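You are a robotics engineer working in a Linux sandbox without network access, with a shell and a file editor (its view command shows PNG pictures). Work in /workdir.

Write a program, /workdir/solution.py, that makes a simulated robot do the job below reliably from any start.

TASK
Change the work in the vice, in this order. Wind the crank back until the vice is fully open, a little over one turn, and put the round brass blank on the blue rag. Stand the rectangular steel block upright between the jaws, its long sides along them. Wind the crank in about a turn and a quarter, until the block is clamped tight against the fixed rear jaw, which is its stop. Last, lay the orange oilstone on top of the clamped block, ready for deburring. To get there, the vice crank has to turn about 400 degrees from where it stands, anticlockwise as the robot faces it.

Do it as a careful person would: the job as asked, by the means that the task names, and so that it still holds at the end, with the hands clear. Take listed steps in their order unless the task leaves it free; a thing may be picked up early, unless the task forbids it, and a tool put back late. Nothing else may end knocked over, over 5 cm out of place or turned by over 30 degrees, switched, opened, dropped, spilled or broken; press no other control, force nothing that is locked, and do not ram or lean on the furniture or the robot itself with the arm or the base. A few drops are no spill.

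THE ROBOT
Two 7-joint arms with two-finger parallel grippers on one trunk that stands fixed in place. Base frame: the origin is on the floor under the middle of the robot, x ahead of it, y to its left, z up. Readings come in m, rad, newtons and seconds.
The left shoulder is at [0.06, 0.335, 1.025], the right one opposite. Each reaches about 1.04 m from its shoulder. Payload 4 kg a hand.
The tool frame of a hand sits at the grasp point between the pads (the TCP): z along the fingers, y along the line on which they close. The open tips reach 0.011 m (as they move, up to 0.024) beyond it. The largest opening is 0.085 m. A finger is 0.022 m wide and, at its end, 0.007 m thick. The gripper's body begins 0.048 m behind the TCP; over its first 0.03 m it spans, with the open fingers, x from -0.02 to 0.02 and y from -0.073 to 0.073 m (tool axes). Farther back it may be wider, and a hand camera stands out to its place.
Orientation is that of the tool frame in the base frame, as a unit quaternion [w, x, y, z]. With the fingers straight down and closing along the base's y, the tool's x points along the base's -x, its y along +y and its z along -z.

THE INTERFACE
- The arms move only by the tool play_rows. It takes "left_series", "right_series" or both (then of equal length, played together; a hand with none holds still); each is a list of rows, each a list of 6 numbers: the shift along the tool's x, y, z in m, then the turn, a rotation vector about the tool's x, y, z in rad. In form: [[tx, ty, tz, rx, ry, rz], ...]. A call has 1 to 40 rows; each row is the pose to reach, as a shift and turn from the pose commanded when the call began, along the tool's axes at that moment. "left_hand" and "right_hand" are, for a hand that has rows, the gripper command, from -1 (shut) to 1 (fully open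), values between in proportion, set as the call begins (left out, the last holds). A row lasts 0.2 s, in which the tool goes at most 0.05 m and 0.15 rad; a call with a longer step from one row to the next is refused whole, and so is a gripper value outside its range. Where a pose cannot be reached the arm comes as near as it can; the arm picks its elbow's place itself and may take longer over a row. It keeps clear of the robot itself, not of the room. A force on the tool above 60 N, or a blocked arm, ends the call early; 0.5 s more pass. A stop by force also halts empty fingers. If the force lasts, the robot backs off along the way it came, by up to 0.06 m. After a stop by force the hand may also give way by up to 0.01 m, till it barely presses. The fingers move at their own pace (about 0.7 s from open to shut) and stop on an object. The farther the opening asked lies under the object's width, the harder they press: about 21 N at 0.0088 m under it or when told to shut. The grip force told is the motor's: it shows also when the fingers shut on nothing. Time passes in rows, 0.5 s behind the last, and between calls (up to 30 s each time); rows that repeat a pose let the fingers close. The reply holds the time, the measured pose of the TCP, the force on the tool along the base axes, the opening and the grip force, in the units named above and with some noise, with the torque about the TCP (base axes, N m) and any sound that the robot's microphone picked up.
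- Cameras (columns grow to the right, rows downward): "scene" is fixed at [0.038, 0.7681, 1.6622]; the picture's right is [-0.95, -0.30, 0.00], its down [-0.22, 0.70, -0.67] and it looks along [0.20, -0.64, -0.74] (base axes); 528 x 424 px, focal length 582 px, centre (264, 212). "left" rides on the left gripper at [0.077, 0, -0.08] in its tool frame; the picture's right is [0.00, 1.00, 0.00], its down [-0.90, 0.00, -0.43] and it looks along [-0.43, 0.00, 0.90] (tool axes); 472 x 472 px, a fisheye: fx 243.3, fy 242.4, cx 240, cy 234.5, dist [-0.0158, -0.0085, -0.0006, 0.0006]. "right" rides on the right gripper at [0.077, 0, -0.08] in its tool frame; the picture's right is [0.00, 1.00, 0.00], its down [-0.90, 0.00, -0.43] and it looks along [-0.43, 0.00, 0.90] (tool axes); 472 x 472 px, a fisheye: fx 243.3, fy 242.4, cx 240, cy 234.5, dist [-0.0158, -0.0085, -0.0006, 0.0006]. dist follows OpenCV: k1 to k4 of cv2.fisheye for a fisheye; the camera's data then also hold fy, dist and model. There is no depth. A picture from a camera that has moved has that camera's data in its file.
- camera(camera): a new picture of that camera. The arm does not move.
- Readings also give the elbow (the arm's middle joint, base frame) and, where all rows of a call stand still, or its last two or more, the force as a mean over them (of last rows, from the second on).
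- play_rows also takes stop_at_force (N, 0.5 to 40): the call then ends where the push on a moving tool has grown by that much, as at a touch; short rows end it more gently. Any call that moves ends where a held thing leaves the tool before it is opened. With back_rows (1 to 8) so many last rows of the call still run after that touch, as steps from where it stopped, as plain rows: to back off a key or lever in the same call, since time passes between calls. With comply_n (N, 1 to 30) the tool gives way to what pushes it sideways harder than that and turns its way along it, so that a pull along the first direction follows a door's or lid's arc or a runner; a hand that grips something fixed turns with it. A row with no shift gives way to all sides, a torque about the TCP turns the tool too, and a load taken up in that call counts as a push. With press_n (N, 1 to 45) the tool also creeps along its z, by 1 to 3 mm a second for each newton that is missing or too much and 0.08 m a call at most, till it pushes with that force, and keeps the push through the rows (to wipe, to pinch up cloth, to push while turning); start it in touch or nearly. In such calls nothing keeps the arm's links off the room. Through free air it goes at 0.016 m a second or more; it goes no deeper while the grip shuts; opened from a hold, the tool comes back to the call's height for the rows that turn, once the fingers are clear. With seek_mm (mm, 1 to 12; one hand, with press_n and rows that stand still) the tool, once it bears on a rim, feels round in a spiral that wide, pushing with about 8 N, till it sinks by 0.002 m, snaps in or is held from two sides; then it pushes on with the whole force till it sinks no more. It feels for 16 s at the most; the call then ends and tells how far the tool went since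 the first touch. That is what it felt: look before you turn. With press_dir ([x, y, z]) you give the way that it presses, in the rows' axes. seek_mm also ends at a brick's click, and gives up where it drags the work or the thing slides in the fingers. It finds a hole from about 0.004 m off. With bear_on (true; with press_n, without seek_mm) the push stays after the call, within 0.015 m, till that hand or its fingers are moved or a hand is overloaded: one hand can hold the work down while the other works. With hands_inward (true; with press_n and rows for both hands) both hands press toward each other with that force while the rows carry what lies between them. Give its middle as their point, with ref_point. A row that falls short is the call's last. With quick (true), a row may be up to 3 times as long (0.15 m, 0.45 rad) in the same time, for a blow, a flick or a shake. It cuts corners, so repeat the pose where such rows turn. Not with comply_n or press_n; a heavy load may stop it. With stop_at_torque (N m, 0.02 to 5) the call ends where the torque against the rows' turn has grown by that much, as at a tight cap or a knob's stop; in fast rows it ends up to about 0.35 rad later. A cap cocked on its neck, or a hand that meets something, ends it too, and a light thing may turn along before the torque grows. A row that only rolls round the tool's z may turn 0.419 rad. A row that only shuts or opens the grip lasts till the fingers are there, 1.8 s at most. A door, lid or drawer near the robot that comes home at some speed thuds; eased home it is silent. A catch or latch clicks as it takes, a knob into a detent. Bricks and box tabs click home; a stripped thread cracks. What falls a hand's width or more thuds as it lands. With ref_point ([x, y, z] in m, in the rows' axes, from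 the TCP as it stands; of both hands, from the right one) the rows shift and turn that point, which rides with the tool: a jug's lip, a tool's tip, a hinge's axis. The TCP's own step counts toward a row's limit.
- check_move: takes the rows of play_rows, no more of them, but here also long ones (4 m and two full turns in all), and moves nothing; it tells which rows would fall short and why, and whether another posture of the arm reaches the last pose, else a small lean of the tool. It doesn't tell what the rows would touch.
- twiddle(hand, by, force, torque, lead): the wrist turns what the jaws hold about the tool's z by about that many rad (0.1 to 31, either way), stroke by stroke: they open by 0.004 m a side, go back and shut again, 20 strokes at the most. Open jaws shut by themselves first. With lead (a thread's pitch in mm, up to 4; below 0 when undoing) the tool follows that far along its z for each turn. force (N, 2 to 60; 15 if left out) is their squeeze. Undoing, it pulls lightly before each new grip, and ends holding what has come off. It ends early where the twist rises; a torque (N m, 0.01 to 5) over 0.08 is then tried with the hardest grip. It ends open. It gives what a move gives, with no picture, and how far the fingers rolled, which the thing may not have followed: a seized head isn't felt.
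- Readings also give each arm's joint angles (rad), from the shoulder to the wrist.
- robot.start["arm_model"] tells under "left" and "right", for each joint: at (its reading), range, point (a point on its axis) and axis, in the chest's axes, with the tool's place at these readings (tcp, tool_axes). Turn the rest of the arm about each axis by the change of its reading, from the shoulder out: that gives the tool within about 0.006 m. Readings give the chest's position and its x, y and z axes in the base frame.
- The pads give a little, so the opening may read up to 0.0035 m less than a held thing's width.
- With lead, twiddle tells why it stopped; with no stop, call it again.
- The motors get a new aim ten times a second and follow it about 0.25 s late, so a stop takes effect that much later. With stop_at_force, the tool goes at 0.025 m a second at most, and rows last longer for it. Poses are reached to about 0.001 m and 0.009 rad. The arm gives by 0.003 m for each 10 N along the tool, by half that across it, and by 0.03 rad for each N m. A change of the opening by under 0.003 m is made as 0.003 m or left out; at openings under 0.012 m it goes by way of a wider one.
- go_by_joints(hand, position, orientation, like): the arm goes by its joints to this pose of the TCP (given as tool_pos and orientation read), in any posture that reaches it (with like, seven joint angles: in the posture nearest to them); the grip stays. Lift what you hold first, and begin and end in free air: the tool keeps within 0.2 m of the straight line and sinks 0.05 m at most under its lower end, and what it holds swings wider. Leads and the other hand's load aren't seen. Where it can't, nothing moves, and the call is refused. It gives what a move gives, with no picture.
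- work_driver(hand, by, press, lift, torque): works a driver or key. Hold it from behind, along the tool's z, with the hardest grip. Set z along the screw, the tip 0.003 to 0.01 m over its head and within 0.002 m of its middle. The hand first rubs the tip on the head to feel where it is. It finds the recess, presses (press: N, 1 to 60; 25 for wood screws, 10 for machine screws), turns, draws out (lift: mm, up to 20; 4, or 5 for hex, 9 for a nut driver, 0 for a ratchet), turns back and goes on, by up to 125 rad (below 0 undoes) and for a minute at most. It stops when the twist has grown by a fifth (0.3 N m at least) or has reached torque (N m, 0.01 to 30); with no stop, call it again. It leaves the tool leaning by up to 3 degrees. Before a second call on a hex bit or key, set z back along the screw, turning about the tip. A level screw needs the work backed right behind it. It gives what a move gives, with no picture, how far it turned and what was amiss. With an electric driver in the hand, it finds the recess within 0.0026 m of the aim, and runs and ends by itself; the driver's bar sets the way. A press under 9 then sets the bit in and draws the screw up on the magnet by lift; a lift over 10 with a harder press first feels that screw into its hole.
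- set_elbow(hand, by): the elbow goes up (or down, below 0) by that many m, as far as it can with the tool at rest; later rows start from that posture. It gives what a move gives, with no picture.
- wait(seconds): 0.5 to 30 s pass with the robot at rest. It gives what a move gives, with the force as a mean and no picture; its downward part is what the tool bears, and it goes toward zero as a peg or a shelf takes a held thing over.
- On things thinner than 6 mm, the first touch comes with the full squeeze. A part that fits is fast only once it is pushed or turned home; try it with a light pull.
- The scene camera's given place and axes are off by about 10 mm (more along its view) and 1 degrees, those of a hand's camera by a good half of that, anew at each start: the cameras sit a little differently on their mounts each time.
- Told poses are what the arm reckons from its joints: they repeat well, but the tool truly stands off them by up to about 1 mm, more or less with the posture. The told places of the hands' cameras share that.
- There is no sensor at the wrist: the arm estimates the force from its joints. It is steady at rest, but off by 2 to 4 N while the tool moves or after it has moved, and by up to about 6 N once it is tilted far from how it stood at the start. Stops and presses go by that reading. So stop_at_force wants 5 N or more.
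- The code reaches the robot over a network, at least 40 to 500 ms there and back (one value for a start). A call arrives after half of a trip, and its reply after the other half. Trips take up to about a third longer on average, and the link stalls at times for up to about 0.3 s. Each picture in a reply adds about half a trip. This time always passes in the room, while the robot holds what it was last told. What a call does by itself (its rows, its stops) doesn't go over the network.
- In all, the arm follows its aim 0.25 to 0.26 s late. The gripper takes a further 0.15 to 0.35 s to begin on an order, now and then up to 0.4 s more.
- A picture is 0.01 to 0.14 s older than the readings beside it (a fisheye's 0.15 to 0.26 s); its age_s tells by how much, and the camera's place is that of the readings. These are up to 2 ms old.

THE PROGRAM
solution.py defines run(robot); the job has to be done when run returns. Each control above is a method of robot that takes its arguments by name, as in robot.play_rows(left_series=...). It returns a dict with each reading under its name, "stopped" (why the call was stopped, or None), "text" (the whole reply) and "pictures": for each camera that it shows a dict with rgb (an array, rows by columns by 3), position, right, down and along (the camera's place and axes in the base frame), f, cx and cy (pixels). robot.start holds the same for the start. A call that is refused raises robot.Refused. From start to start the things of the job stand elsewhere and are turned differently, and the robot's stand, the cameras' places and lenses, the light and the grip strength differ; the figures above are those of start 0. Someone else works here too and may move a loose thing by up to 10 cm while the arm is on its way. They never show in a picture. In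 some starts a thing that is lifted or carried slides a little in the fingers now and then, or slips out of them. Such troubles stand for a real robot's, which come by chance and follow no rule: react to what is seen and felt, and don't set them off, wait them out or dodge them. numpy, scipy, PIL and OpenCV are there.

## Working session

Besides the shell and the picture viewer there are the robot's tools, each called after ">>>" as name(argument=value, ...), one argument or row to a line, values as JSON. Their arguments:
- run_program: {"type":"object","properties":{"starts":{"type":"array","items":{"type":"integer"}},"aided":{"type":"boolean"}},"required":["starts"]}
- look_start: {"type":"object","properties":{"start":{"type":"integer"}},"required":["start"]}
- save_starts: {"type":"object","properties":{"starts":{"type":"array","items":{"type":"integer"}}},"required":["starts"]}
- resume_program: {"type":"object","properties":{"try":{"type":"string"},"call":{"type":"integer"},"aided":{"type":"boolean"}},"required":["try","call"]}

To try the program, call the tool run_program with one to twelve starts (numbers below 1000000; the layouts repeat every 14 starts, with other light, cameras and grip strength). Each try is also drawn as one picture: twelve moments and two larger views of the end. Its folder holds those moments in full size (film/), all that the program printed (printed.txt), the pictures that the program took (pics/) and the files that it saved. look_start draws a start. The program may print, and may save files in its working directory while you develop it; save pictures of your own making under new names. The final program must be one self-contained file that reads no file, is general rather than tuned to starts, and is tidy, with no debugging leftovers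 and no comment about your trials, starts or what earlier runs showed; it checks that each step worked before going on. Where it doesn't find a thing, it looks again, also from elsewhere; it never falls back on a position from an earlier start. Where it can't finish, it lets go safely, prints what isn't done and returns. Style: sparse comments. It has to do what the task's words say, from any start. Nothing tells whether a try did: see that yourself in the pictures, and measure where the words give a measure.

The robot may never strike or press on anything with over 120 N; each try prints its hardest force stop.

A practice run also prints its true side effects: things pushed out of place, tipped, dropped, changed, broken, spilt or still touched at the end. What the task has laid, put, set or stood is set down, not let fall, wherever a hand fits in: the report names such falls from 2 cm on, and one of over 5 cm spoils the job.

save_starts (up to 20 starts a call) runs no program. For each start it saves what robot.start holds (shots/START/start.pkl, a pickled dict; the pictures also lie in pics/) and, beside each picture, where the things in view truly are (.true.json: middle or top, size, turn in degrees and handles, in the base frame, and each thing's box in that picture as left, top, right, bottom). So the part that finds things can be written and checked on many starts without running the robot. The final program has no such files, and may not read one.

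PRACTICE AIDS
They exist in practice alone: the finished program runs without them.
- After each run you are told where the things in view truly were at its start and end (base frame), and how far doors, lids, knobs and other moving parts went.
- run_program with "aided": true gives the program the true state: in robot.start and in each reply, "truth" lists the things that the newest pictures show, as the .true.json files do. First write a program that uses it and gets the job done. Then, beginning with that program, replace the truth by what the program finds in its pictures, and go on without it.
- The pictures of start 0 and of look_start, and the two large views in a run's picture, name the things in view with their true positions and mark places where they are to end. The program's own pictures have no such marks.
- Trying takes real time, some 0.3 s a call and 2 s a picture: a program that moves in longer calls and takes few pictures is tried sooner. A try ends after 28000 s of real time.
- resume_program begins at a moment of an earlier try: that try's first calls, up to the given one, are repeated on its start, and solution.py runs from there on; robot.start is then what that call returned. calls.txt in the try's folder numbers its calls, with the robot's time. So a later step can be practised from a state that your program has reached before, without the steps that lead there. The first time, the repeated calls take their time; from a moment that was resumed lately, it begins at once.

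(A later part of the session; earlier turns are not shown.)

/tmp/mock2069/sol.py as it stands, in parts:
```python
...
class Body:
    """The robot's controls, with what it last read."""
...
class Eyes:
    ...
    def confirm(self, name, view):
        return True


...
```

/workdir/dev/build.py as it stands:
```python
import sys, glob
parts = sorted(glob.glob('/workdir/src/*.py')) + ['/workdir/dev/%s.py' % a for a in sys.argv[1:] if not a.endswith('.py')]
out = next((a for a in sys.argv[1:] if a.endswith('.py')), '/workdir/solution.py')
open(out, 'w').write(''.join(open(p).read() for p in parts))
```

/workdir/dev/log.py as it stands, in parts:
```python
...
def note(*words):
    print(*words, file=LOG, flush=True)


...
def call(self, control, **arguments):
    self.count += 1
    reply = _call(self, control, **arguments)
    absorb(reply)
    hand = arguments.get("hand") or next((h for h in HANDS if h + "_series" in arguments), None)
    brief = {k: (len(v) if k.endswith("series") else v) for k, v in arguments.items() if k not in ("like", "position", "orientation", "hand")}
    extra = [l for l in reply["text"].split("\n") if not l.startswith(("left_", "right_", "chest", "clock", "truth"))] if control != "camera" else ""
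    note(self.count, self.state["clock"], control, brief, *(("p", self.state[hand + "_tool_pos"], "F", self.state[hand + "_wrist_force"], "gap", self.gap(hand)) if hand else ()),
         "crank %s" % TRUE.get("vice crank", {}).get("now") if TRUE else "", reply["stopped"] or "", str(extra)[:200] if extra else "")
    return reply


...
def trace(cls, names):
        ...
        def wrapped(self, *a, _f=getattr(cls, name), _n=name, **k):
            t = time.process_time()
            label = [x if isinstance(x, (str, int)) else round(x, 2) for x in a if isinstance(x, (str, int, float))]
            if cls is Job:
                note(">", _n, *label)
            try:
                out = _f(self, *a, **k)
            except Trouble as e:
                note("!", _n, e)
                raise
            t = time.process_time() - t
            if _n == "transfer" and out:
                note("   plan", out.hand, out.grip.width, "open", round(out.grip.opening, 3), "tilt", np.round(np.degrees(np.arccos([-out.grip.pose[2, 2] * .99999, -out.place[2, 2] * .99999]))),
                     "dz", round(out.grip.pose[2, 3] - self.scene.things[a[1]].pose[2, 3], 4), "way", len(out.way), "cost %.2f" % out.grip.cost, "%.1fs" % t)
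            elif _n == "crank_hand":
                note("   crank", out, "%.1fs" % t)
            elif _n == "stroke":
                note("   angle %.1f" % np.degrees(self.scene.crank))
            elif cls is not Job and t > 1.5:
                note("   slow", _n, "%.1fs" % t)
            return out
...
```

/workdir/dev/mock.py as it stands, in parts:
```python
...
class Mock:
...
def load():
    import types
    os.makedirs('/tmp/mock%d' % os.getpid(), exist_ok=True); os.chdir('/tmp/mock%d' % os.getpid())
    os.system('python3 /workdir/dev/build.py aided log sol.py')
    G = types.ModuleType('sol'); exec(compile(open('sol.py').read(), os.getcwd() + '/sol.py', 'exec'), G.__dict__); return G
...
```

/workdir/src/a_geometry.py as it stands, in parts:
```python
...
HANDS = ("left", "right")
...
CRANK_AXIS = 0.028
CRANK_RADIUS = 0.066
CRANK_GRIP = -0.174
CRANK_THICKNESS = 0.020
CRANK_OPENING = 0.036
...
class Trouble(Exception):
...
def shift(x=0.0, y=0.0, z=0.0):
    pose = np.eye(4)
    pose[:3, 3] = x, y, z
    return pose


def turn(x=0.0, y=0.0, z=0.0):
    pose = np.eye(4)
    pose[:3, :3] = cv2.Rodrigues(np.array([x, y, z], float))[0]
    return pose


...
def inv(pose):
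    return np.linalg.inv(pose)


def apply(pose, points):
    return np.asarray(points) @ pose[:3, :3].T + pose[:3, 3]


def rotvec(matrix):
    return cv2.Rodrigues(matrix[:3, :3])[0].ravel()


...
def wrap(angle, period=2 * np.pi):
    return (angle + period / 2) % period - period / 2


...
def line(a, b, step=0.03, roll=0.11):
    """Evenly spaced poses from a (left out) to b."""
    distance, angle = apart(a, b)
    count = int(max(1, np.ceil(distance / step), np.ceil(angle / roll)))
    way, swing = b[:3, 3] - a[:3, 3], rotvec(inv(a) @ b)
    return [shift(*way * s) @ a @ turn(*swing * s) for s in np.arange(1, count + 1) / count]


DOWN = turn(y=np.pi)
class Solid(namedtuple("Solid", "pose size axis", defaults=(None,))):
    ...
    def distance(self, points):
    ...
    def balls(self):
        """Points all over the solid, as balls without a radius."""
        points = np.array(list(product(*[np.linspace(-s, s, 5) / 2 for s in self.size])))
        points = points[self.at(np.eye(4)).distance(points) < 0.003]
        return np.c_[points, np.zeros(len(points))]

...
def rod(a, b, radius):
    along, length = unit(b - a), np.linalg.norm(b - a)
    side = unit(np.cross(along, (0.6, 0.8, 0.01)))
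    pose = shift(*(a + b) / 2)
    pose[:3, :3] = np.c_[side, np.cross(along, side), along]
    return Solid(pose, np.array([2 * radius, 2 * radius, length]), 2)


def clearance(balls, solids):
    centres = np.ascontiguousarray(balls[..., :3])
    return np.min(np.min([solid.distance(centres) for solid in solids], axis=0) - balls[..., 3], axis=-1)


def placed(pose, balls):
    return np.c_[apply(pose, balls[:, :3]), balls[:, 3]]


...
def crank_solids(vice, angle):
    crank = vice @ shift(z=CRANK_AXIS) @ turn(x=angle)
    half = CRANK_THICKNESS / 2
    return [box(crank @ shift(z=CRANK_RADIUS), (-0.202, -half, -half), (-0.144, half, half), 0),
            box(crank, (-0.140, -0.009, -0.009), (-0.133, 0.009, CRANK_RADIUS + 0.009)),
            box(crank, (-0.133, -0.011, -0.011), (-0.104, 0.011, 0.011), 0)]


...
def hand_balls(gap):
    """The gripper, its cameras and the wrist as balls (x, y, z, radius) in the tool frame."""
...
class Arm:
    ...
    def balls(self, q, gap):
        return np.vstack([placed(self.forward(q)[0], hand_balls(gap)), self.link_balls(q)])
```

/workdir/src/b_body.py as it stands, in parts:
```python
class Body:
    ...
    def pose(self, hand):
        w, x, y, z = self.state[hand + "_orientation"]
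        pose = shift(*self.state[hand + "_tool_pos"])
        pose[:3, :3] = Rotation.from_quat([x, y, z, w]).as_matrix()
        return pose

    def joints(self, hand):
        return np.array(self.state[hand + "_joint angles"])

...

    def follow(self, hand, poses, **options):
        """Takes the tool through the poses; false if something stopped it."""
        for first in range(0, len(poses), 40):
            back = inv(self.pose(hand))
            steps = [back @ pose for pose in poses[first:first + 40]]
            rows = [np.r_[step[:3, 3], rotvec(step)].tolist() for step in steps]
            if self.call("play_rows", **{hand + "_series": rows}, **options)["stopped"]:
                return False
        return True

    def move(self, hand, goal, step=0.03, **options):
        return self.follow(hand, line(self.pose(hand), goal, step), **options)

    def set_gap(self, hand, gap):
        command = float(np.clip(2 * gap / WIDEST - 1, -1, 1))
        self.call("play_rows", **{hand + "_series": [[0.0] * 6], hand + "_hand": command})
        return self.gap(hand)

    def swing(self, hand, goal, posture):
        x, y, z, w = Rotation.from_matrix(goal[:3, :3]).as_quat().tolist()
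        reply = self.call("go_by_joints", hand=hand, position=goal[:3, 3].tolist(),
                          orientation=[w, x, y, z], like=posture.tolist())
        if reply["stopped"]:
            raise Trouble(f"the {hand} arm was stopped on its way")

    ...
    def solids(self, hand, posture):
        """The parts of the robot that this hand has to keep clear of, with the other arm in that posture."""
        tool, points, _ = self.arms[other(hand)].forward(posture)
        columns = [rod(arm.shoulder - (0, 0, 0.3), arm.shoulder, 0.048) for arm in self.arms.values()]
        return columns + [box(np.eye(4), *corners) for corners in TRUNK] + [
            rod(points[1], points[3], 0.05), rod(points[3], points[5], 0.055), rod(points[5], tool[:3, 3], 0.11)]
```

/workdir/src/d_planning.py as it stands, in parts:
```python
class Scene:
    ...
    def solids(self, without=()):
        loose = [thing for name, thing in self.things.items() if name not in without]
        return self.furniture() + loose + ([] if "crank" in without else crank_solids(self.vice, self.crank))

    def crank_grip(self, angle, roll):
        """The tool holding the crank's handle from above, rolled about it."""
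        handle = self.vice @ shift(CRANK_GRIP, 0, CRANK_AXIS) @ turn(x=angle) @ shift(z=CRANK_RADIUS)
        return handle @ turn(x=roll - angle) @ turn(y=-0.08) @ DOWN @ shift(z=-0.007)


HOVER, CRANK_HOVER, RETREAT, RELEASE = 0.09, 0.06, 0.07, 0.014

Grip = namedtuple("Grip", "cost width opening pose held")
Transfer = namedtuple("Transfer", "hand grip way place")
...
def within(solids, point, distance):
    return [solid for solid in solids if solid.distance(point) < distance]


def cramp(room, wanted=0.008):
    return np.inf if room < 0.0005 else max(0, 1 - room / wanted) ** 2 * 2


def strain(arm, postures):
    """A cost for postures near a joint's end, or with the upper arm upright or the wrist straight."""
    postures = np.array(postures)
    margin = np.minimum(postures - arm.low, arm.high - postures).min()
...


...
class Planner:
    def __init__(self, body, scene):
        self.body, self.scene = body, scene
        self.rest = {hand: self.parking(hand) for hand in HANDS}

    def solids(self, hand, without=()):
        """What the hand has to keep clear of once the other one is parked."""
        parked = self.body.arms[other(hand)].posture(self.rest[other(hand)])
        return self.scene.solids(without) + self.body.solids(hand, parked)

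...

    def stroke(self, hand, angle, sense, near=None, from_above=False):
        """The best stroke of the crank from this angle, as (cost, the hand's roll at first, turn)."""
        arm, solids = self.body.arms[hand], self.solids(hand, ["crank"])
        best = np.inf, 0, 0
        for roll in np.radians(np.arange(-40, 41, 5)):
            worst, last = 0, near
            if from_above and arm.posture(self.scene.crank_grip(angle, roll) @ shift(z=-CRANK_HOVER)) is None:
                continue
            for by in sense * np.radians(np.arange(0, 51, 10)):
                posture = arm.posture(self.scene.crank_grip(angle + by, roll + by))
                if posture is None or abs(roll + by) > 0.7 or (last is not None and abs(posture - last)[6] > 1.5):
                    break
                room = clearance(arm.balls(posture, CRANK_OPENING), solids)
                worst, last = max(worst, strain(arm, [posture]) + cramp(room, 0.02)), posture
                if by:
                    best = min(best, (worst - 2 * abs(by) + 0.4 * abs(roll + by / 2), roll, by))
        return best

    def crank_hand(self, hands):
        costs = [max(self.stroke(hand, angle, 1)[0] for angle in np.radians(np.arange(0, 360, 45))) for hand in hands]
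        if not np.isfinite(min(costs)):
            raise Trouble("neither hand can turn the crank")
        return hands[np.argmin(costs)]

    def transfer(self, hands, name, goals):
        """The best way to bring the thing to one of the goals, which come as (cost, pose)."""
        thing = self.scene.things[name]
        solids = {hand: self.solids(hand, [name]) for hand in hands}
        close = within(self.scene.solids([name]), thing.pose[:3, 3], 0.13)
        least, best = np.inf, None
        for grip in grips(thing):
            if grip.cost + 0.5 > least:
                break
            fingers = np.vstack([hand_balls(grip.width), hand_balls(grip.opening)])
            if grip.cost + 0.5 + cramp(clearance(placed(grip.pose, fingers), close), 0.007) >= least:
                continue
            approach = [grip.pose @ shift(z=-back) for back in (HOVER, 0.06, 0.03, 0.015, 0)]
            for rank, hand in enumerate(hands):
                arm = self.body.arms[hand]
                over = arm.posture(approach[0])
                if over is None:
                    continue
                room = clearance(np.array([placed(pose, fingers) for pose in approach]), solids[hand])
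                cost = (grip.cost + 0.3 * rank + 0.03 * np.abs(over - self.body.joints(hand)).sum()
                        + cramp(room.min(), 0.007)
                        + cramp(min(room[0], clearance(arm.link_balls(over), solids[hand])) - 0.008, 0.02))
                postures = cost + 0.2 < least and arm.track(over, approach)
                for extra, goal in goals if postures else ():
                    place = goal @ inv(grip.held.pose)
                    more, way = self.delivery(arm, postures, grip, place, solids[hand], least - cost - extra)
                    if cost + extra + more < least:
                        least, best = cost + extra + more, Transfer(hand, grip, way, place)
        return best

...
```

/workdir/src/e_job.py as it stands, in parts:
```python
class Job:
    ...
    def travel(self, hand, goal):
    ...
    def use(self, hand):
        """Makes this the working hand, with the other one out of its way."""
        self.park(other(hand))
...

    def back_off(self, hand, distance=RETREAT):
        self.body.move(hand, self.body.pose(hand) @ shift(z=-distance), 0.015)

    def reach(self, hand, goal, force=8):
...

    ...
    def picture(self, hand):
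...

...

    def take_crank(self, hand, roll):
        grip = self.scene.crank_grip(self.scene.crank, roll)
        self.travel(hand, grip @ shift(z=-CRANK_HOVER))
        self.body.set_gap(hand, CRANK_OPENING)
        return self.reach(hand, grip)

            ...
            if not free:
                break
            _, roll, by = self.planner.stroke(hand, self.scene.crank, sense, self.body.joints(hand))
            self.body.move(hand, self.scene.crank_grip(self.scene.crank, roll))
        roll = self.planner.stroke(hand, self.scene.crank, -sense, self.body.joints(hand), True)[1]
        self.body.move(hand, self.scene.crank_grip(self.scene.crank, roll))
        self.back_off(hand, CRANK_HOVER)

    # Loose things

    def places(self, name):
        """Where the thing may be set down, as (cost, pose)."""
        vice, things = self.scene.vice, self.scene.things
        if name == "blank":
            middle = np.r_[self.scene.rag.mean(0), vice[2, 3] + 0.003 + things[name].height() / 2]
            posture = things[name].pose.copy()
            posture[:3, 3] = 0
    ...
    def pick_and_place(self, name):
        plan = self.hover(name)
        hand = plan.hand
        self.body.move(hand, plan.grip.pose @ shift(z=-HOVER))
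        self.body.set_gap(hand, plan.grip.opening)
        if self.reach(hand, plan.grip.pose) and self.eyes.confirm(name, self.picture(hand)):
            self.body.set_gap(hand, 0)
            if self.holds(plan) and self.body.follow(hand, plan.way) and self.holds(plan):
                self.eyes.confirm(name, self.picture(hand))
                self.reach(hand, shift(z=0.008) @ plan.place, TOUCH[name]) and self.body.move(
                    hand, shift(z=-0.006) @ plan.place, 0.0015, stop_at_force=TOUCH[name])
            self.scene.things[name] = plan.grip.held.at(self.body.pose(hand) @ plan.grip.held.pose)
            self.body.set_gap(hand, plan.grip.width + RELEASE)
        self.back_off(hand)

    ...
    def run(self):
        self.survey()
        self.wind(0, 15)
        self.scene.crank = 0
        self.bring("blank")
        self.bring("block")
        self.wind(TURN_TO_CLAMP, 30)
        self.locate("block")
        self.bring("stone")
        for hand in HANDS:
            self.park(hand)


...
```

```bash
cd /workdir && python3 - <<'E'
import pickle,glob
for f in sorted(glob.glob('runs/009*/out.pkl')):
    O=pickle.load(open(f,'rb')); print(O[3][3][:900]); print(O[3][4])
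    for o in O: print(o[0],o[1],[l[:170] for l in o[3].split('\n') if 'short' in l][:1])
E
```

```text
left hand would fall short: row 7, 8, 9, 10, 11, 12 (row 7: the arm would meet the other arm; short by 0.001 m and 0.14 rad; no clear posture reaches the last pose from here; it does with the tool turned by [-0.367, 0.332, 0.157] rad about the base axes)
[-1.541 -0.079  0.017  1.358 -0.002  1.862 -0.009]
-0.08 360 ['left hand would fall short: row 11, 12 (row 11: the arm would meet the other arm; short by 0.0 m and 0.07 rad; no clear posture reaches the last pose from here; it does w']
-0.08 330 ['left hand would fall short: row 10, 11, 12 (row 10: the arm would meet the other arm; short by 0.001 m and 0.07 rad; no clear posture reaches the last pose from here; it ']
-0.08 300 ['left hand would fall short: row 8, 9, 10, 11, 12 (row 8: the arm would meet the other arm; short by 0.001 m and 0.122 rad; no clear posture reaches the last pose from her']
-0.08 270 ['left hand would fall short: row 7, 8, 9, 10, 11, 12 (row 7: the arm would meet the other arm; short by 0.001 m and 0.14 rad; no clear posture reaches the last pose from h']
-0.08 240 ['left hand would fall short: row 7, 8, 9, 10, 11, 12 (row 7: the arm would meet the other arm; short by 0.001 m and 0.07 rad; no clear posture reaches the last pose from h']
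-0.08 210 ['left hand would fall short: row 9, 10, 11, 12 (row 9: the arm would meet the other arm; short by 0.001 m and 0.07 rad; no clear posture reaches the last pose from here; i']
-0.08 180 ['left hand would fall short: row 12 (row 12: the arm would meet the other arm; short by 0.001 m and 0.105 rad; no clear posture reaches the last pose from here; it does wi']
0.05 360 []
0.05 330 ['left hand would fall short: row 12 (row 12: joint 6 at its end (1 is at the shoulder); short by 0.001 m and 0.105 rad; no clear posture reaches the last pose from here; i']
0.05 300 ['left hand would fall short: row 9, 10, 11, 12 (row 9: the arm would meet the other arm; short by 0.001 m and 0.07 rad; no clear posture reaches the last pose from here; i']
0.05 270 ['left hand would fall short: row 8, 9, 10, 11, 12 (row 8: the arm would meet the other arm; short by 0.001 m and 0.122 rad; no clear posture reaches the last pose from her']
0.05 240 ['left hand would fall short: row 8, 9, 10, 11, 12 (row 8: the arm would meet the other arm; short by 0.001 m and 0.052 rad; no clear posture reaches the last pose from her']
0.05 210 ['left hand would fall short: row 11, 12 (row 11: the arm would meet the other arm; short by 0.001 m and 0.087 rad; no clear posture reaches the last pose from here; it doe']
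0.05 180 []
0.2 360 []
0.2 330 ['left hand would fall short: row 12 (row 12: joint 6 at its end (1 is at the shoulder); short by 0.003 m and 0.122 rad; no clear posture reaches the last pose from here; i']
0.2 300 ['left hand would fall short: row 11, 12 (row 11: the arm would meet the other arm; short by 0.001 m and 0.122 rad; no clear posture reaches the last pose from here; it doe']
0.2 270 ['left hand would fall short: row 10, 11, 12 (row 10: the arm would meet the other arm; short by 0.001 m and 0.105 rad; no clear posture reaches the last pose from here; it']
0.2 240 ['left hand would fall short: row 11, 12 (row 11: the arm would meet the other arm; short by 0.001 m and 0.087 rad; no clear posture reaches the last pose from here; it doe']
0.2 210 []
0.2 180 []
right hand would fall short: row 4, 5, 6, 7, 8, 9, 10, 11, 12 (row 4: the arm would meet the other arm; short by 0.001 m and 0.07 rad; no clear posture reaches the last pose from here)
[-1.466 -0.068  0.099  1.351  0.007  1.855 -0.005]
-0.08 360 ['right hand would fall short: row 10, 11, 12 (row 10: joint 6 at its end (1 is at the shoulder); short by 0.001 m and 0.087 rad; no clear posture reaches the last pose fro']
-0.08 330 ['right hand would fall short: row 7, 8, 9, 10, 11, 12 (row 7: the arm would meet the other arm; short by 0.001 m and 0.14 rad; no clear posture reaches the last pose from ']
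-0.08 300 ['right hand would fall short: row 4, 5, 6, 7, 8, 9, 10, 11, 12 (row 4: the arm would meet the other arm; short by 0.001 m and 0.122 rad; no clear posture reaches the last ']
-0.08 270 ['right hand would fall short: row 4, 5, 6, 7, 8, 9, 10, 11, 12 (row 4: the arm would meet the other arm; short by 0.001 m and 0.07 rad; no clear posture reaches the last p']
-0.08 240 ['right hand would fall short: row 9, 10, 11, 12 (row 9: joint 4 at its end (1 is at the shoulder); short by 0.002 m and 0.105 rad; no clear posture reaches the last pose f']
-0.08 210 ['right hand would fall short: row 10, 11, 12 (row 10: joint 4 at its end (1 is at the shoulder); short by 0.002 m and 0.087 rad; no clear posture reaches the last pose fro']
-0.08 180 ['right hand would fall short: row 11, 12 (row 11: the arm is stretched; short by 0.001 m and 0.07 rad; no clear posture reaches the last pose from here; it does with the t']
0.05 360 ['right hand would fall short: row 10, 11, 12 (row 10: joint 6 at its end (1 is at the shoulder); short by 0.003 m and 0.122 rad; no clear posture reaches the last pose fro']
0.05 330 ['right hand would fall short: row 9, 10, 11, 12 (row 9: joint 4 at its end (1 is at the shoulder); short by 0.001 m and 0.14 rad; no clear posture reaches the last pose fr']
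0.05 300 ['right hand would fall short: row 8, 9, 10, 11, 12 (row 8: joint 4 at its end (1 is at the shoulder); short by 0.002 m and 0.105 rad; no clear posture reaches the last pos']
0.05 270 ['right hand would fall short: row 8, 9, 10, 11, 12 (row 8: joint 4 at its end (1 is at the shoulder); short by 0.003 m and 0.087 rad; no clear posture reaches the last pos']
0.05 240 ['right hand would fall short: row 9, 10, 11, 12 (row 9: joint 4 at its end (1 is at the shoulder); short by 0.003 m and 0.122 rad; no clear posture reaches the last pose f']
0.05 210 ['right hand would fall short: row 10, 11, 12 (row 10: joint 4 at its end (1 is at the shoulder); short by 0.002 m and 0.122 rad; no clear posture reaches the last pose fro']
0.05 180 ['right hand would fall short: row 11, 12 (row 11: joint 4 at its end (1 is at the shoulder); short by 0.001 m and 0.105 rad; no clear posture reaches the last pose from he']
0.2 360 ['right hand would fall short: row 9, 10, 11, 12 (row 9: joint 6 at its end (1 is at the shoulder); short by 0.001 m and 0.087 rad; no clear posture reaches the last pose f']
0.2 330 ['right hand would fall short: row 8, 9, 10, 11, 12 (row 8: the arm is stretched; short by 0.001 m and 0.087 rad; no clear posture reaches the last pose from here)']
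0.2 300 ['right hand would fall short: row 7, 8, 9, 10, 11, 12 (row 7: joint 4 at its end (1 is at the shoulder); short by 0.001 m and 0.052 rad; no clear posture reaches the last ']
0.2 270 ['right hand would fall short: row 8, 9, 10, 11, 12 (row 8: joint 4 at its end (1 is at the shoulder); short by 0.004 m and 0.14 rad; no clear posture reaches the last pose']
0.2 240 ['right hand would fall short: row 8, 9, 10, 11, 12 (row 8: joint 4 at its end (1 is at the shoulder); short by 0.001 m and 0.087 rad; no clear posture reaches the last pos']
0.2 210 ['right hand would fall short: row 9, 10, 11, 12 (row 9: joint 4 at its end (1 is at the shoulder); short by 0.001 m and 0.07 rad; no clear posture reaches the last pose fr']
0.2 180 ['right hand would fall short: row 11, 12 (row 11: joint 4, 6 at its end (1 is at the shoulder); short by 0.001 m and 0.14 rad; no clear posture reaches the last pose from ']
```

```bash
cd /workdir && cat > dev/t_self.py <<'E'
import sys,glob,re; sys.path.insert(0,'/workdir/dev')
from mock import *
np.set_printoptions(linewidth=200,precision=0,suppress=True)
G=load(); B=G.Body(Mock(G,7))
for f in sorted(glob.glob('/workdir/runs/009*/out.pkl')):
    for pitch,deg,poses,text,qo,hand in pickle.load(open(f,'rb')):
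        m=re.search(r'short: row (\d+)',text); k=int(m.group(1))-1 if m else 11
        sol=B.solids(hand,qo); H=G.hand_balls(0.036)
        d=lambda p:np.array([s.distance(G.placed(p,H)[:,:3])-H[:,3] for s in sol])
        D=d(poses[k]); i,j=np.unravel_index(D.argmin(),D.shape)
        print(hand,pitch,deg,'MEET' if 'meet' in text else 'ok  ','%.0f -> %.0f'%(d(poses[k-1]).min()*1000,D.min()*1000),i,H[j]*1000)
E
python3 dev/t_self.py
```

```text
left -0.08 360 MEET 4 -> 1 4 [   0.    0. -310.   48.]
left -0.08 330 MEET -5 -> -12 4 [  60.  -28. -150.   24.]
left -0.08 300 MEET -4 -> -12 4 [  60.  -28. -150.   24.]
left -0.08 270 MEET 1 -> -8 4 [  60.  -28. -150.   24.]
left -0.08 240 MEET 8 -> -3 1 [  60.  -28. -150.   24.]
left -0.08 210 MEET 7 -> -4 1 [  60.  -28. -150.   24.]
left -0.08 180 MEET 1 -> -4 1 [  60.  -28. -150.   24.]
left 0.05 360 ok   15 -> 9 4 [  60.  -28. -150.   24.]
left 0.05 330 ok   0 -> -2 4 [  60.  -28. -150.   24.]
left 0.05 300 MEET 5 -> 1 4 [  60.  -28. -150.   24.]
left 0.05 270 MEET 8 -> 3 4 [  60.  -28. -150.   24.]
left 0.05 240 MEET 11 -> 2 1 [  60.  -28. -150.   24.]
left 0.05 210 MEET 2 -> -4 1 [  60.  -28. -150.   24.]
left 0.05 180 ok   15 -> 7 1 [  60.  -28. -150.   24.]
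left 0.2 360 ok   34 -> 29 4 [  60.  -28. -150.   24.]
left 0.2 330 ok   18 -> 12 4 [ 83.   0. -88.  24.]
left 0.2 300 MEET 6 -> -0 1 [ 83.   0. -88.  24.]
left 0.2 270 MEET 7 -> -0 1 [ 83.   0. -88.  24.]
left 0.2 240 MEET 6 -> -0 1 [ 83.   0. -88.  24.]
left 0.2 210 ok   18 -> 12 1 [ 83.   0. -88.  24.]
left 0.2 180 ok   32 -> 26 1 [  60.  -28. -150.   24.]
right -0.08 360 ok   17 -> 14 4 [ 83.   0. -88.  24.]
right -0.08 330 MEET 13 -> 11 0 [ 83.   0. -88.  24.]
right -0.08 300 MEET 12 -> 10 0 [ 83.   0. -88.  24.]
right -0.08 270 MEET 9 -> 7 0 [ 83.   0. -88.  24.]
right -0.08 240 ok   6 -> 7 0 [ 83.   0. -88.  24.]
right -0.08 210 ok   7 -> 6 0 [ 83.   0. -88.  24.]
right -0.08 180 ok   14 -> 11 0 [ 83.   0. -88.  24.]
right 0.05 360 ok   27 -> 25 4 [ 83.   0. -88.  24.]
right 0.05 330 ok   22 -> 21 4 [ 83.   0. -88.  24.]
right 0.05 300 ok   18 -> 19 0 [ 83.   0. -88.  24.]
right 0.05 270 ok   19 -> 20 0 [ 83.   0. -88.  24.]
right 0.05 240 ok   19 -> 20 0 [ 83.   0. -88.  24.]
right 0.05 210 ok   19 -> 18 0 [ 83.   0. -88.  24.]
right 0.05 180 ok   24 -> 21 0 [ 83.   0. -88.  24.]
right 0.2 360 ok   44 -> 41 4 [ 83.   0. -88.  24.]
right 0.2 330 ok   38 -> 37 4 [ 83.   0. -88.  24.]
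right 0.2 300 ok   35 -> 34 0 [ 83.   0. -88.  24.]
right 0.2 270 ok   34 -> 36 0 [ 83.   0. -88.  24.]
right 0.2 240 ok   34 -> 35 0 [ 83.   0. -88.  24.]
right 0.2 210 ok   35 -> 34 0 [ 83.   0. -88.  24.]
right 0.2 180 ok   38 -> 36 0 [ 83.   0. -88.  24.]
```

```bash
cd /workdir && python3 - <<'E'
p='src/b_body.py'; s=open(p).read()
a=s.index('    def follow('); b=s.index('    def set_gap(')
s=s[:a]+'''    def follow(self, hand, poses, **options):
        """Takes the tool through the poses; false if it did not get to the last."""
        for first in range(0, len(poses), 40):
            part = poses[first:first + 40]
            steps = [inv(self.aim[hand]) @ pose for pose in part]
            rows = [np.r_[step[:3, 3], rotvec(step)].tolist() for step in steps]
            reply = self.call("play_rows", **{hand + "_series": rows}, **options)
            if reply["stopped"] or "out of reach" in reply["text"]:
                self.aim[hand] = self.pose(hand)
                return False
            self.aim[hand] = part[-1]
        return True

    def move(self, hand, goal, step=0.03, **options):
        return self.follow(hand, line(self.aim[hand], goal, step), **options)

    def trim(self, hand, goal):
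        """A short move in free air that also makes up for the arm's sag."""
        self.aim[hand] = self.pose(hand)
        return self.move(hand, goal, 0.01)

'''+s[b:]
s=s.replace('''for hand in HANDS}

    def call''','''for hand in HANDS}
        self.aim = {hand: self.pose(hand) for hand in HANDS}

    def call''')
s=s.replace('''        if reply["stopped"]:
            raise Trouble(f"the {hand} arm was stopped''','''        self.aim[hand] = self.pose(hand) if reply["stopped"] else goal
        if reply["stopped"]:
            raise Trouble(f"the {hand} arm was stopped''')
s=s.replace("arm.shoulder, 0.048)","arm.shoulder, 0.06)").replace("points[3], 0.05), rod(points[3], points[5], 0.055)","points[3], 0.06), rod(points[3], points[5], 0.06)")
open(p,'w').write(s)

p='src/d_planning.py'; s=open(p).read()
a=s.index('    def crank_grip('); b=s.index('HOVER, CRANK_HOVER')
s=s[:a]+'''    def crank_grip(self, angle, roll, pitch):
        """The tool holding the crank's handle from above, rolled about it and pitched along it."""
        handle = self.vice @ shift(CRANK_GRIP, 0, CRANK_AXIS) @ turn(x=angle) @ shift(z=CRANK_RADIUS)
        return handle @ turn(x=roll - angle) @ turn(y=pitch) @ DOWN @ shift(z=-CRANK_DEPTH)

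    def follow_crank(self, tool):
        """Takes the crank's angle from the tool that holds its handle."""
        _, y, z = apply(inv(self.vice) @ tool, (0, 0, CRANK_DEPTH))
        self.crank += wrap(np.arctan2(-y, z - CRANK_AXIS) - self.crank)


'''+s[b:]
s=s.replace("HOVER, CRANK_HOVER, RETREAT, RELEASE = 0.09, 0.06, 0.07, 0.014","HOVER, RETREAT, RELEASE = 0.09, 0.07, 0.014\nCRANK_HOVER, CRANK_DEPTH = 0.06, 0.007")
s=s.replace('Grip = namedtuple','Stroke = namedtuple("Stroke", "cost roll pitch turn")\nGrip = namedtuple')
a=s.index('    def stroke('); b=s.index('    def transfer(')
s=s[:a]+'''    def stroke(self, hand, angle, sense, near=None, from_above=False):
        """The best stroke of the crank from this angle, in a posture near the given one."""
        arm, handle = self.body.arms[hand], self.scene.crank_grip(angle, 0, 0)[:3, 3]
        solids = within(self.solids(hand, ["crank"]), handle, 0.4)
        best = Stroke(np.inf, 0, 0, 0)
        for pitch, roll in product((-0.08, 0.05, 0.2), np.radians(np.arange(-40, 41, 5))):
            worst, last = abs(pitch + 0.08), near
            if from_above and arm.posture(self.scene.crank_grip(angle, roll, pitch) @ shift(z=-CRANK_HOVER)) is None:
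                continue
            for by in sense * np.radians(np.arange(0, 51, 10)):
                posture = arm.posture(self.scene.crank_grip(angle + by, roll + by, pitch))
                if posture is None or abs(roll + by) > 0.7 or (last is not None and abs(posture - last)[6] > 1.5):
                    break
                room = clearance(arm.balls(posture, CRANK_OPENING), solids + crank_solids(self.scene.vice, angle + by)[1:])
                worst, last = max(worst, abs(pitch + 0.08) + strain(arm, [posture]) + cramp(room, 0.016)), posture
                if worst - 1.75 > best.cost:
                    break
                if by:
                    best = min(best, Stroke(worst - 2 * abs(by) + 0.4 * abs(roll + by / 2), roll, pitch, by))
        return best

    def crank_hand(self, hands):
        costs = [max(self.stroke(hand, angle, 1).cost for angle in np.radians(np.arange(0, 360, 45))) for hand in hands]
        if not np.isfinite(min(costs)):
            raise Trouble("neither hand can turn the crank")
        return hands[np.argmin(costs)]

'''+s[b:]
open(p,'w').write(s)

p='src/e_job.py'; s=open(p).read()
a=s.index('    def take_crank('); b=s.index('    # Loose things')
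s=s[:a]+'''    def next_stroke(self, hand, sense, near=None, from_above=False):
        """A stroke of the crank from where it stands, and the tool's pose at its beginning."""
        stroke = self.planner.stroke(hand, self.scene.crank, sense, near, from_above)
        if not stroke.turn:
            raise Trouble("the crank is out of reach")
        return stroke.turn, self.scene.crank_grip(self.scene.crank, stroke.roll, stroke.pitch)

    def stroke(self, hand, by, force):
        """Turns the crank, with the hand rolling along; false if it would go no farther."""
        axis, count = self.scene.vice @ shift(z=CRANK_AXIS), int(np.ceil(abs(by) / 0.06))
        start = inv(axis) @ self.body.pose(hand)
        arc = [axis @ turn(x=by * part / count) @ start for part in range(1, count + 1)]
        self.body.follow(hand, arc, stop_at_force=force)
        self.scene.follow_crank(self.body.pose(hand))
        return not self.body.state["stopped"]

    def wind(self, goal, force):
        """Winds toward the goal, stroke by stroke, till the crank will go no farther."""
        hand = self.planner.crank_hand(self.hands)
        self.use(hand)
        sense = np.sign(goal - self.scene.crank)
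        by, grip = self.next_stroke(hand, sense, from_above=True)
        self.travel(hand, grip @ shift(z=-CRANK_HOVER))
        self.body.set_gap(hand, CRANK_OPENING)
        if not self.reach(hand, grip):
            raise Trouble("the crank is in the way")
        while sense * (self.scene.crank - goal) < 0.9:
            if abs(self.body.set_gap(hand, 0) - CRANK_THICKNESS) > 0.005:
                raise Trouble("the handle is not in the fingers")
            free = self.stroke(hand, by, force)
            if not free and sense > 0:
                for more in (10, 10):
                    self.stroke(hand, 0.2, more)
            self.body.set_gap(hand, CRANK_OPENING)
            if not free:
                break
            by, grip = self.next_stroke(hand, sense, self.body.joints(hand))
            self.body.move(hand, grip)
        self.body.move(hand, self.next_stroke(hand, -sense, self.body.joints(hand), True)[1])
        self.back_off(hand, CRANK_HOVER)

'''+s[b:]
s=s.replace("self.body.move(hand, self.body.pose(hand) @ shift(z=-distance), 0.015)","self.body.move(hand, self.body.aim[hand] @ shift(z=-distance), 0.015)")
s=s.replace("self.wind(0, 15)\n        self.scene.crank = 0\n","self.wind(0, 22)\n        if abs(self.scene.crank) > 0.15:\n            raise Trouble('not open')\n")
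s=s.replace('''                self.eyes.confirm(name, self.picture(hand))
                self.reach''','''                self.eyes.confirm(name, self.picture(hand))
                self.body.trim(hand, plan.way[-1])
                self.reach''')
open(p,'w').write(s)
p='dev/log.py'; s=open(p).read()
s=s.replace('"clock", "truth"))]','"clock", "truth", "left joints", "right joints", "stopped"))]').replace('reply["stopped"] or ""','(reply["stopped"] or "")[:70]')
s=s.replace("(len(v) if k.endswith(\"series\") else v)","(len(v) if k.endswith(\"series\") else round(v, 2) if isinstance(v, float) else v)")
s=s.replace('''note("   angle %.1f" % np.degrees(self.scene.crank))''','''note("   angle %.1f" % np.degrees(self.scene.crank), "tool z", (self.body.pose(a[0])[:3, 2] @ self.scene.vice[:3, :3]).round(2))''')
open(p,'w').write(s)
E
(python3 dev/mock.py 0 11 > /tmp/m1.txt 2>&1 &); python3 dev/mock.py 7 > /tmp/m2.txt 2>&1; sleep 22; cat /tmp/m1.txt /tmp/m2.txt | grep -v '^[0-9]*$'; grep -h 'angle' $(grep -o '/tmp/mock[0-9]*' /tmp/m2.txt | tail -1)/log.txt;  python3 dev/build.py aided log
```

```text
== 0 15s /tmp/mock2332
   crank right 2.3s
   plan left 0.05 open 0.074 tilt [0. 0.] dz 0.0096 way 17 cost 0.00 1.1s
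   plan left 0.04 open 0.064 tilt [0. 0.] dz 0.0322 way 12 cost 0.15 0.5s
   crank right 2.3s
   plan right 0.028 open 0.04 tilt [0. 0.] dz 0.0195 way 21 cost 1.10 0.2s
== 11 15s /tmp/mock2332
   crank left 1.9s
   plan left 0.05 open 0.074 tilt [0. 0.] dz 0.0096 way 17 cost 0.00 0.1s
   plan left 0.04 open 0.064 tilt [0. 0.] dz 0.0322 way 15 cost 0.15 0.2s
   crank left 1.9s
   plan right 0.028 open 0.052 tilt [40. 40.] dz 0.0203 way 15 cost 2.26 1.0s
   plan right 0.028 open 0.052 tilt [30. 30.] dz 0.0217 way 15 cost 2.09 0.8s
== 7 11s /tmp/mock2333
   crank right 2.0s
   plan left 0.05 open 0.074 tilt [0. 0.] dz 0.0096 way 17 cost 0.00 0.1s
   plan left 0.04 open 0.064 tilt [0. 0.] dz 0.0322 way 15 cost 0.15 0.1s
   crank right 2.0s
   plan right 0.028 open 0.052 tilt [40. 40.] dz 0.0163 way 15 cost 1.67 0.2s
   angle 360.1 tool z [-0.05 -0.17 -0.98]
   angle 320.3 tool z [-0.2   0.   -0.98]
   angle 280.4 tool z [-0.2   0.   -0.98]
   angle 240.2 tool z [-0.2  -0.   -0.98]
   angle 209.7 tool z [-0.05 -0.09 -0.99]
   angle 169.2 tool z [ 0.08 -0.26 -0.96]
   angle 118.7 tool z [ 0.08 -0.5  -0.86]
   angle 68.6 tool z [-0.05 -0.42 -0.91]
   angle 29.2 tool z [ 0.08 -0.26 -0.96]
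   angle 3.3 tool z [-0.05  0.15 -0.99]
   angle 43.2 tool z [-0.05  0.57 -0.82]
   angle 83.2 tool z [ 0.08  0.34 -0.94]
   angle 133.1 tool z [-0.05  0.42 -0.91]
   angle 172.9 tool z [ 0.08  0.34 -0.94]
   angle 212.6 tool z [ 0.08  0.42 -0.9 ]
   angle 262.4 tool z [-0.05  0.64 -0.76]
   angle 302.6 tool z [-0.2   0.63 -0.75]
   angle 342.8 tool z [-0.2   0.63 -0.75]
   angle 383.4 tool z [-0.05  0.57 -0.82]
   angle 423.9 tool z [ 0.08  0.42 -0.9 ]
   angle 440.7 tool z [ 0.08 -0.06 -1.  ]
   angle 440.7 tool z [ 0.08 -0.06 -1.  ]
   angle 440.7 tool z [ 0.08 -0.06 -1.  ]
```

>>> run_program(
  starts=[2,7],
  aided=true,
)

```text
start 2: the program ran to its end; ended at 485 s after 244 calls; force stops 0; side effects: none; picture: runs/010_start2/film.png
truly, at the start (base frame, m): vice crank middle [0.316, -0.027, 0.907], turned to 399.6 degrees (shut 0.0, open 3312.0); short brass blank middle [0.423, -0.079, 0.925], turned 135.0 degrees; blue rag middle [0.598, 0.081, 0.863], its own corners [[0.587, 0.221, 0.863], [0.461, 0.066, 0.866], [0.612, -0.059, 0.864], [0.738, 0.091, 0.863]], 100% lying open; milled steel block middle [0.591, -0.177, 0.89], turned -33.0 degrees; vice jaws top [0.404, -0.093, 0.905], turned -135.0 degrees; oilstone middle [0.434, -0.248, 0.872], turned -40.0 degrees; vice jaw middle [0.38, -0.069, 0.922], slid to 0.0056 (shut -0.002, open 0.046); gauge lever middle [0.768, 0.259, 1.157], turned to 0.0 degrees (shut 0.0, open 70.0); emergency stop middle [0.616, -0.354, 1.335], slid to 0.0 (shut 0.0, open 0.008); cleaner stop button middle [0.647, -0.091, 0.902], slid to -0.0 (shut 0.0, open 0.004); cleaner start button middle [0.671, -0.066, 0.902], slid to -0.0 (shut 0.0, open 0.004); cleaner timer middle [0.745,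 0.016, 0.9], turned to -45.0 degrees (shut -45.0, open 45.0); cleaner power switch middle [0.78, 0.049, 0.898], turned to -22.0 degrees (shut -22.0, open 22.0); scrap tin middle [0.566, -0.325, 0.89], turned -135.0 degrees; steel offcut middle [0.561, -0.308, 0.871], turned -135.0 degrees; cleaner lid middle [0.795, -0.101, 1.031], turned to -0.0 degrees (shut 0.0, open 104.0)
truly, at the end (base frame, m): vice crank middle [0.309, -0.033, 0.884], turned to 458.6 degrees (shut 0.0, open 3312.0); short brass blank middle [0.602, 0.079, 0.882], turned 136.0 degrees; blue rag middle [0.598, 0.081, 0.863], its own corners [[0.587, 0.221, 0.863], [0.461, 0.066, 0.866], [0.612, -0.059, 0.864], [0.738, 0.091, 0.863]], 100% lying open; milled steel block middle [0.407, -0.095, 0.935], turned -135.0 degrees; vice jaws top [0.404, -0.093, 0.905], turned -135.0 degrees; oilstone middle [0.408, -0.094, 0.977], turned -135.0 degrees
truly, parts that move: vice crank turns from 0 (shut) to 3312 (open) degrees: 399.6 at the start, 0.1 to 458.7 on the way, 458.6 at the end; vice jaw slides from -2 (shut) to 46 (open) mm: 5.6 at the start, 0 to 6.4 on the way, 6.4 at the end; gauge lever turns from 0 (shut) to 70 (open) degrees: 0 at the start, 0 to 0 on the way, 0 at the end; emergency stop slides from 0 (shut) to 8 (open) mm: 0 at the start, 0 to 0 on the way, 0 at the end; cleaner stop button slides from 0 (shut) to 4 (open) mm: -0 at the start, -0 to -0 on the way, -0 at the end; cleaner start button slides from 0 (shut) to 4 (open) mm: -0 at the start, -0 to -0 on the way, -0 at the end; cleaner timer turns from -45 (shut) to 45 (open) degrees: -45 at the start, -45 to -45 on the way, -45 at the end; cleaner power switch turns from -22 (shut) to 22 (open) degrees: -22 at the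 start, -22 to -22 on the way, -22 at the end

start 7: the program ran to its end; ended at 544 s after 249 calls; force stops 0; side effects: none; picture: runs/010_start7/film.png
truly, at the start (base frame, m): vice crank middle [0.292, 0.254, 0.907], turned to 399.6 degrees (shut 0.0, open 3312.0); short brass blank middle [0.405, 0.293, 0.925], turned 180.0 degrees; blue rag middle [0.416, 0.53, 0.863], its own corners [[0.309, 0.621, 0.863], [0.329, 0.423, 0.866], [0.525, 0.44, 0.864], [0.508, 0.636, 0.863]], 100% lying open; milled steel block middle [0.608, 0.338, 0.89], turned 88.0 degrees; vice jaws top [0.402, 0.27, 0.905], turned -90.0 degrees; oilstone middle [0.602, 0.206, 0.872], turned 92.0 degrees; vice jaw middle [0.367, 0.27, 0.922], slid to 0.0056 (shut -0.002, open 0.046); gauge lever middle [0.411, 0.776, 1.157], turned to 0.0 degrees (shut 0.0, open 70.0); cleaner stop button middle [0.572, 0.443, 0.902], slid to -0.0 (shut 0.0, open 0.004); cleaner start button middle [0.572, 0.478, 0.902], slid to -0.0 (shut 0.0, open 0.004); cleaner lid middle [0.684, 0.54, 1.031], turned to -0.0 degrees (shut 0.0, open 104.0); cleaner timer middle [0.565, 0.588, 0.9], turned to -45.0 degrees (shut -45.0, open 45.0); gauge on button middle [0.432, 0.812, 1.093], slid to -0.0 (shut 0.0, open 0.004); cleaner power switch middle [0.567, 0.636, 0.898], turned to -22.0 degrees (shut -22.0, open 22.0)
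truly, at the end (base frame, m): vice crank middle [0.292, 0.245, 0.884], turned to 459.2 degrees (shut 0.0, open 3312.0); short brass blank middle [0.418, 0.536, 0.882], turned -81.0 degrees; blue rag middle [0.416, 0.53, 0.863], its own corners [[0.309, 0.621, 0.863], [0.329, 0.423, 0.866], [0.525, 0.441, 0.864], [0.508, 0.636, 0.863]], 100% lying open; milled steel block middle [0.405, 0.269, 0.935], turned 90.0 degrees; vice jaws top [0.402, 0.27, 0.905], turned -90.0 degrees; oilstone middle [0.405, 0.269, 0.977], turned 90.0 degrees; gauge lever middle [0.411, 0.776, 1.157], turned to 0.0 degrees (shut 0.0, open 70.0); gauge on button middle [0.432, 0.812, 1.093], slid to -0.0 (shut 0.0, open 0.004)
truly, parts that move: vice crank turns from 0 (shut) to 3312 (open) degrees: 399.6 at the start, 0.3 to 459.4 on the way, 459.2 at the end; vice jaw slides from -2 (shut) to 46 (open) mm: 5.6 at the start, 0 to 6.4 on the way, 6.4 at the end; gauge lever turns from 0 (shut) to 70 (open) degrees: 0 at the start, 0 to 0 on the way, 0 at the end; cleaner stop button slides from 0 (shut) to 4 (open) mm: -0 at the start, -0 to -0 on the way, -0 at the end; cleaner start button slides from 0 (shut) to 4 (open) mm: -0 at the start, -0 to -0 on the way, -0 at the end; cleaner lid turns from 0 (shut) to 104 (open) degrees: -0 at the start, -0 to -0 on the way, -0 at the end; cleaner timer turns from -45 (shut) to 45 (open) degrees: -45 at the start, -45 to -45 on the way, -45 at the end; gauge on button slides from 0 (shut) to 4 (open) mm: -0 at the start, -0 to -0 on the way, -0 at the end
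```

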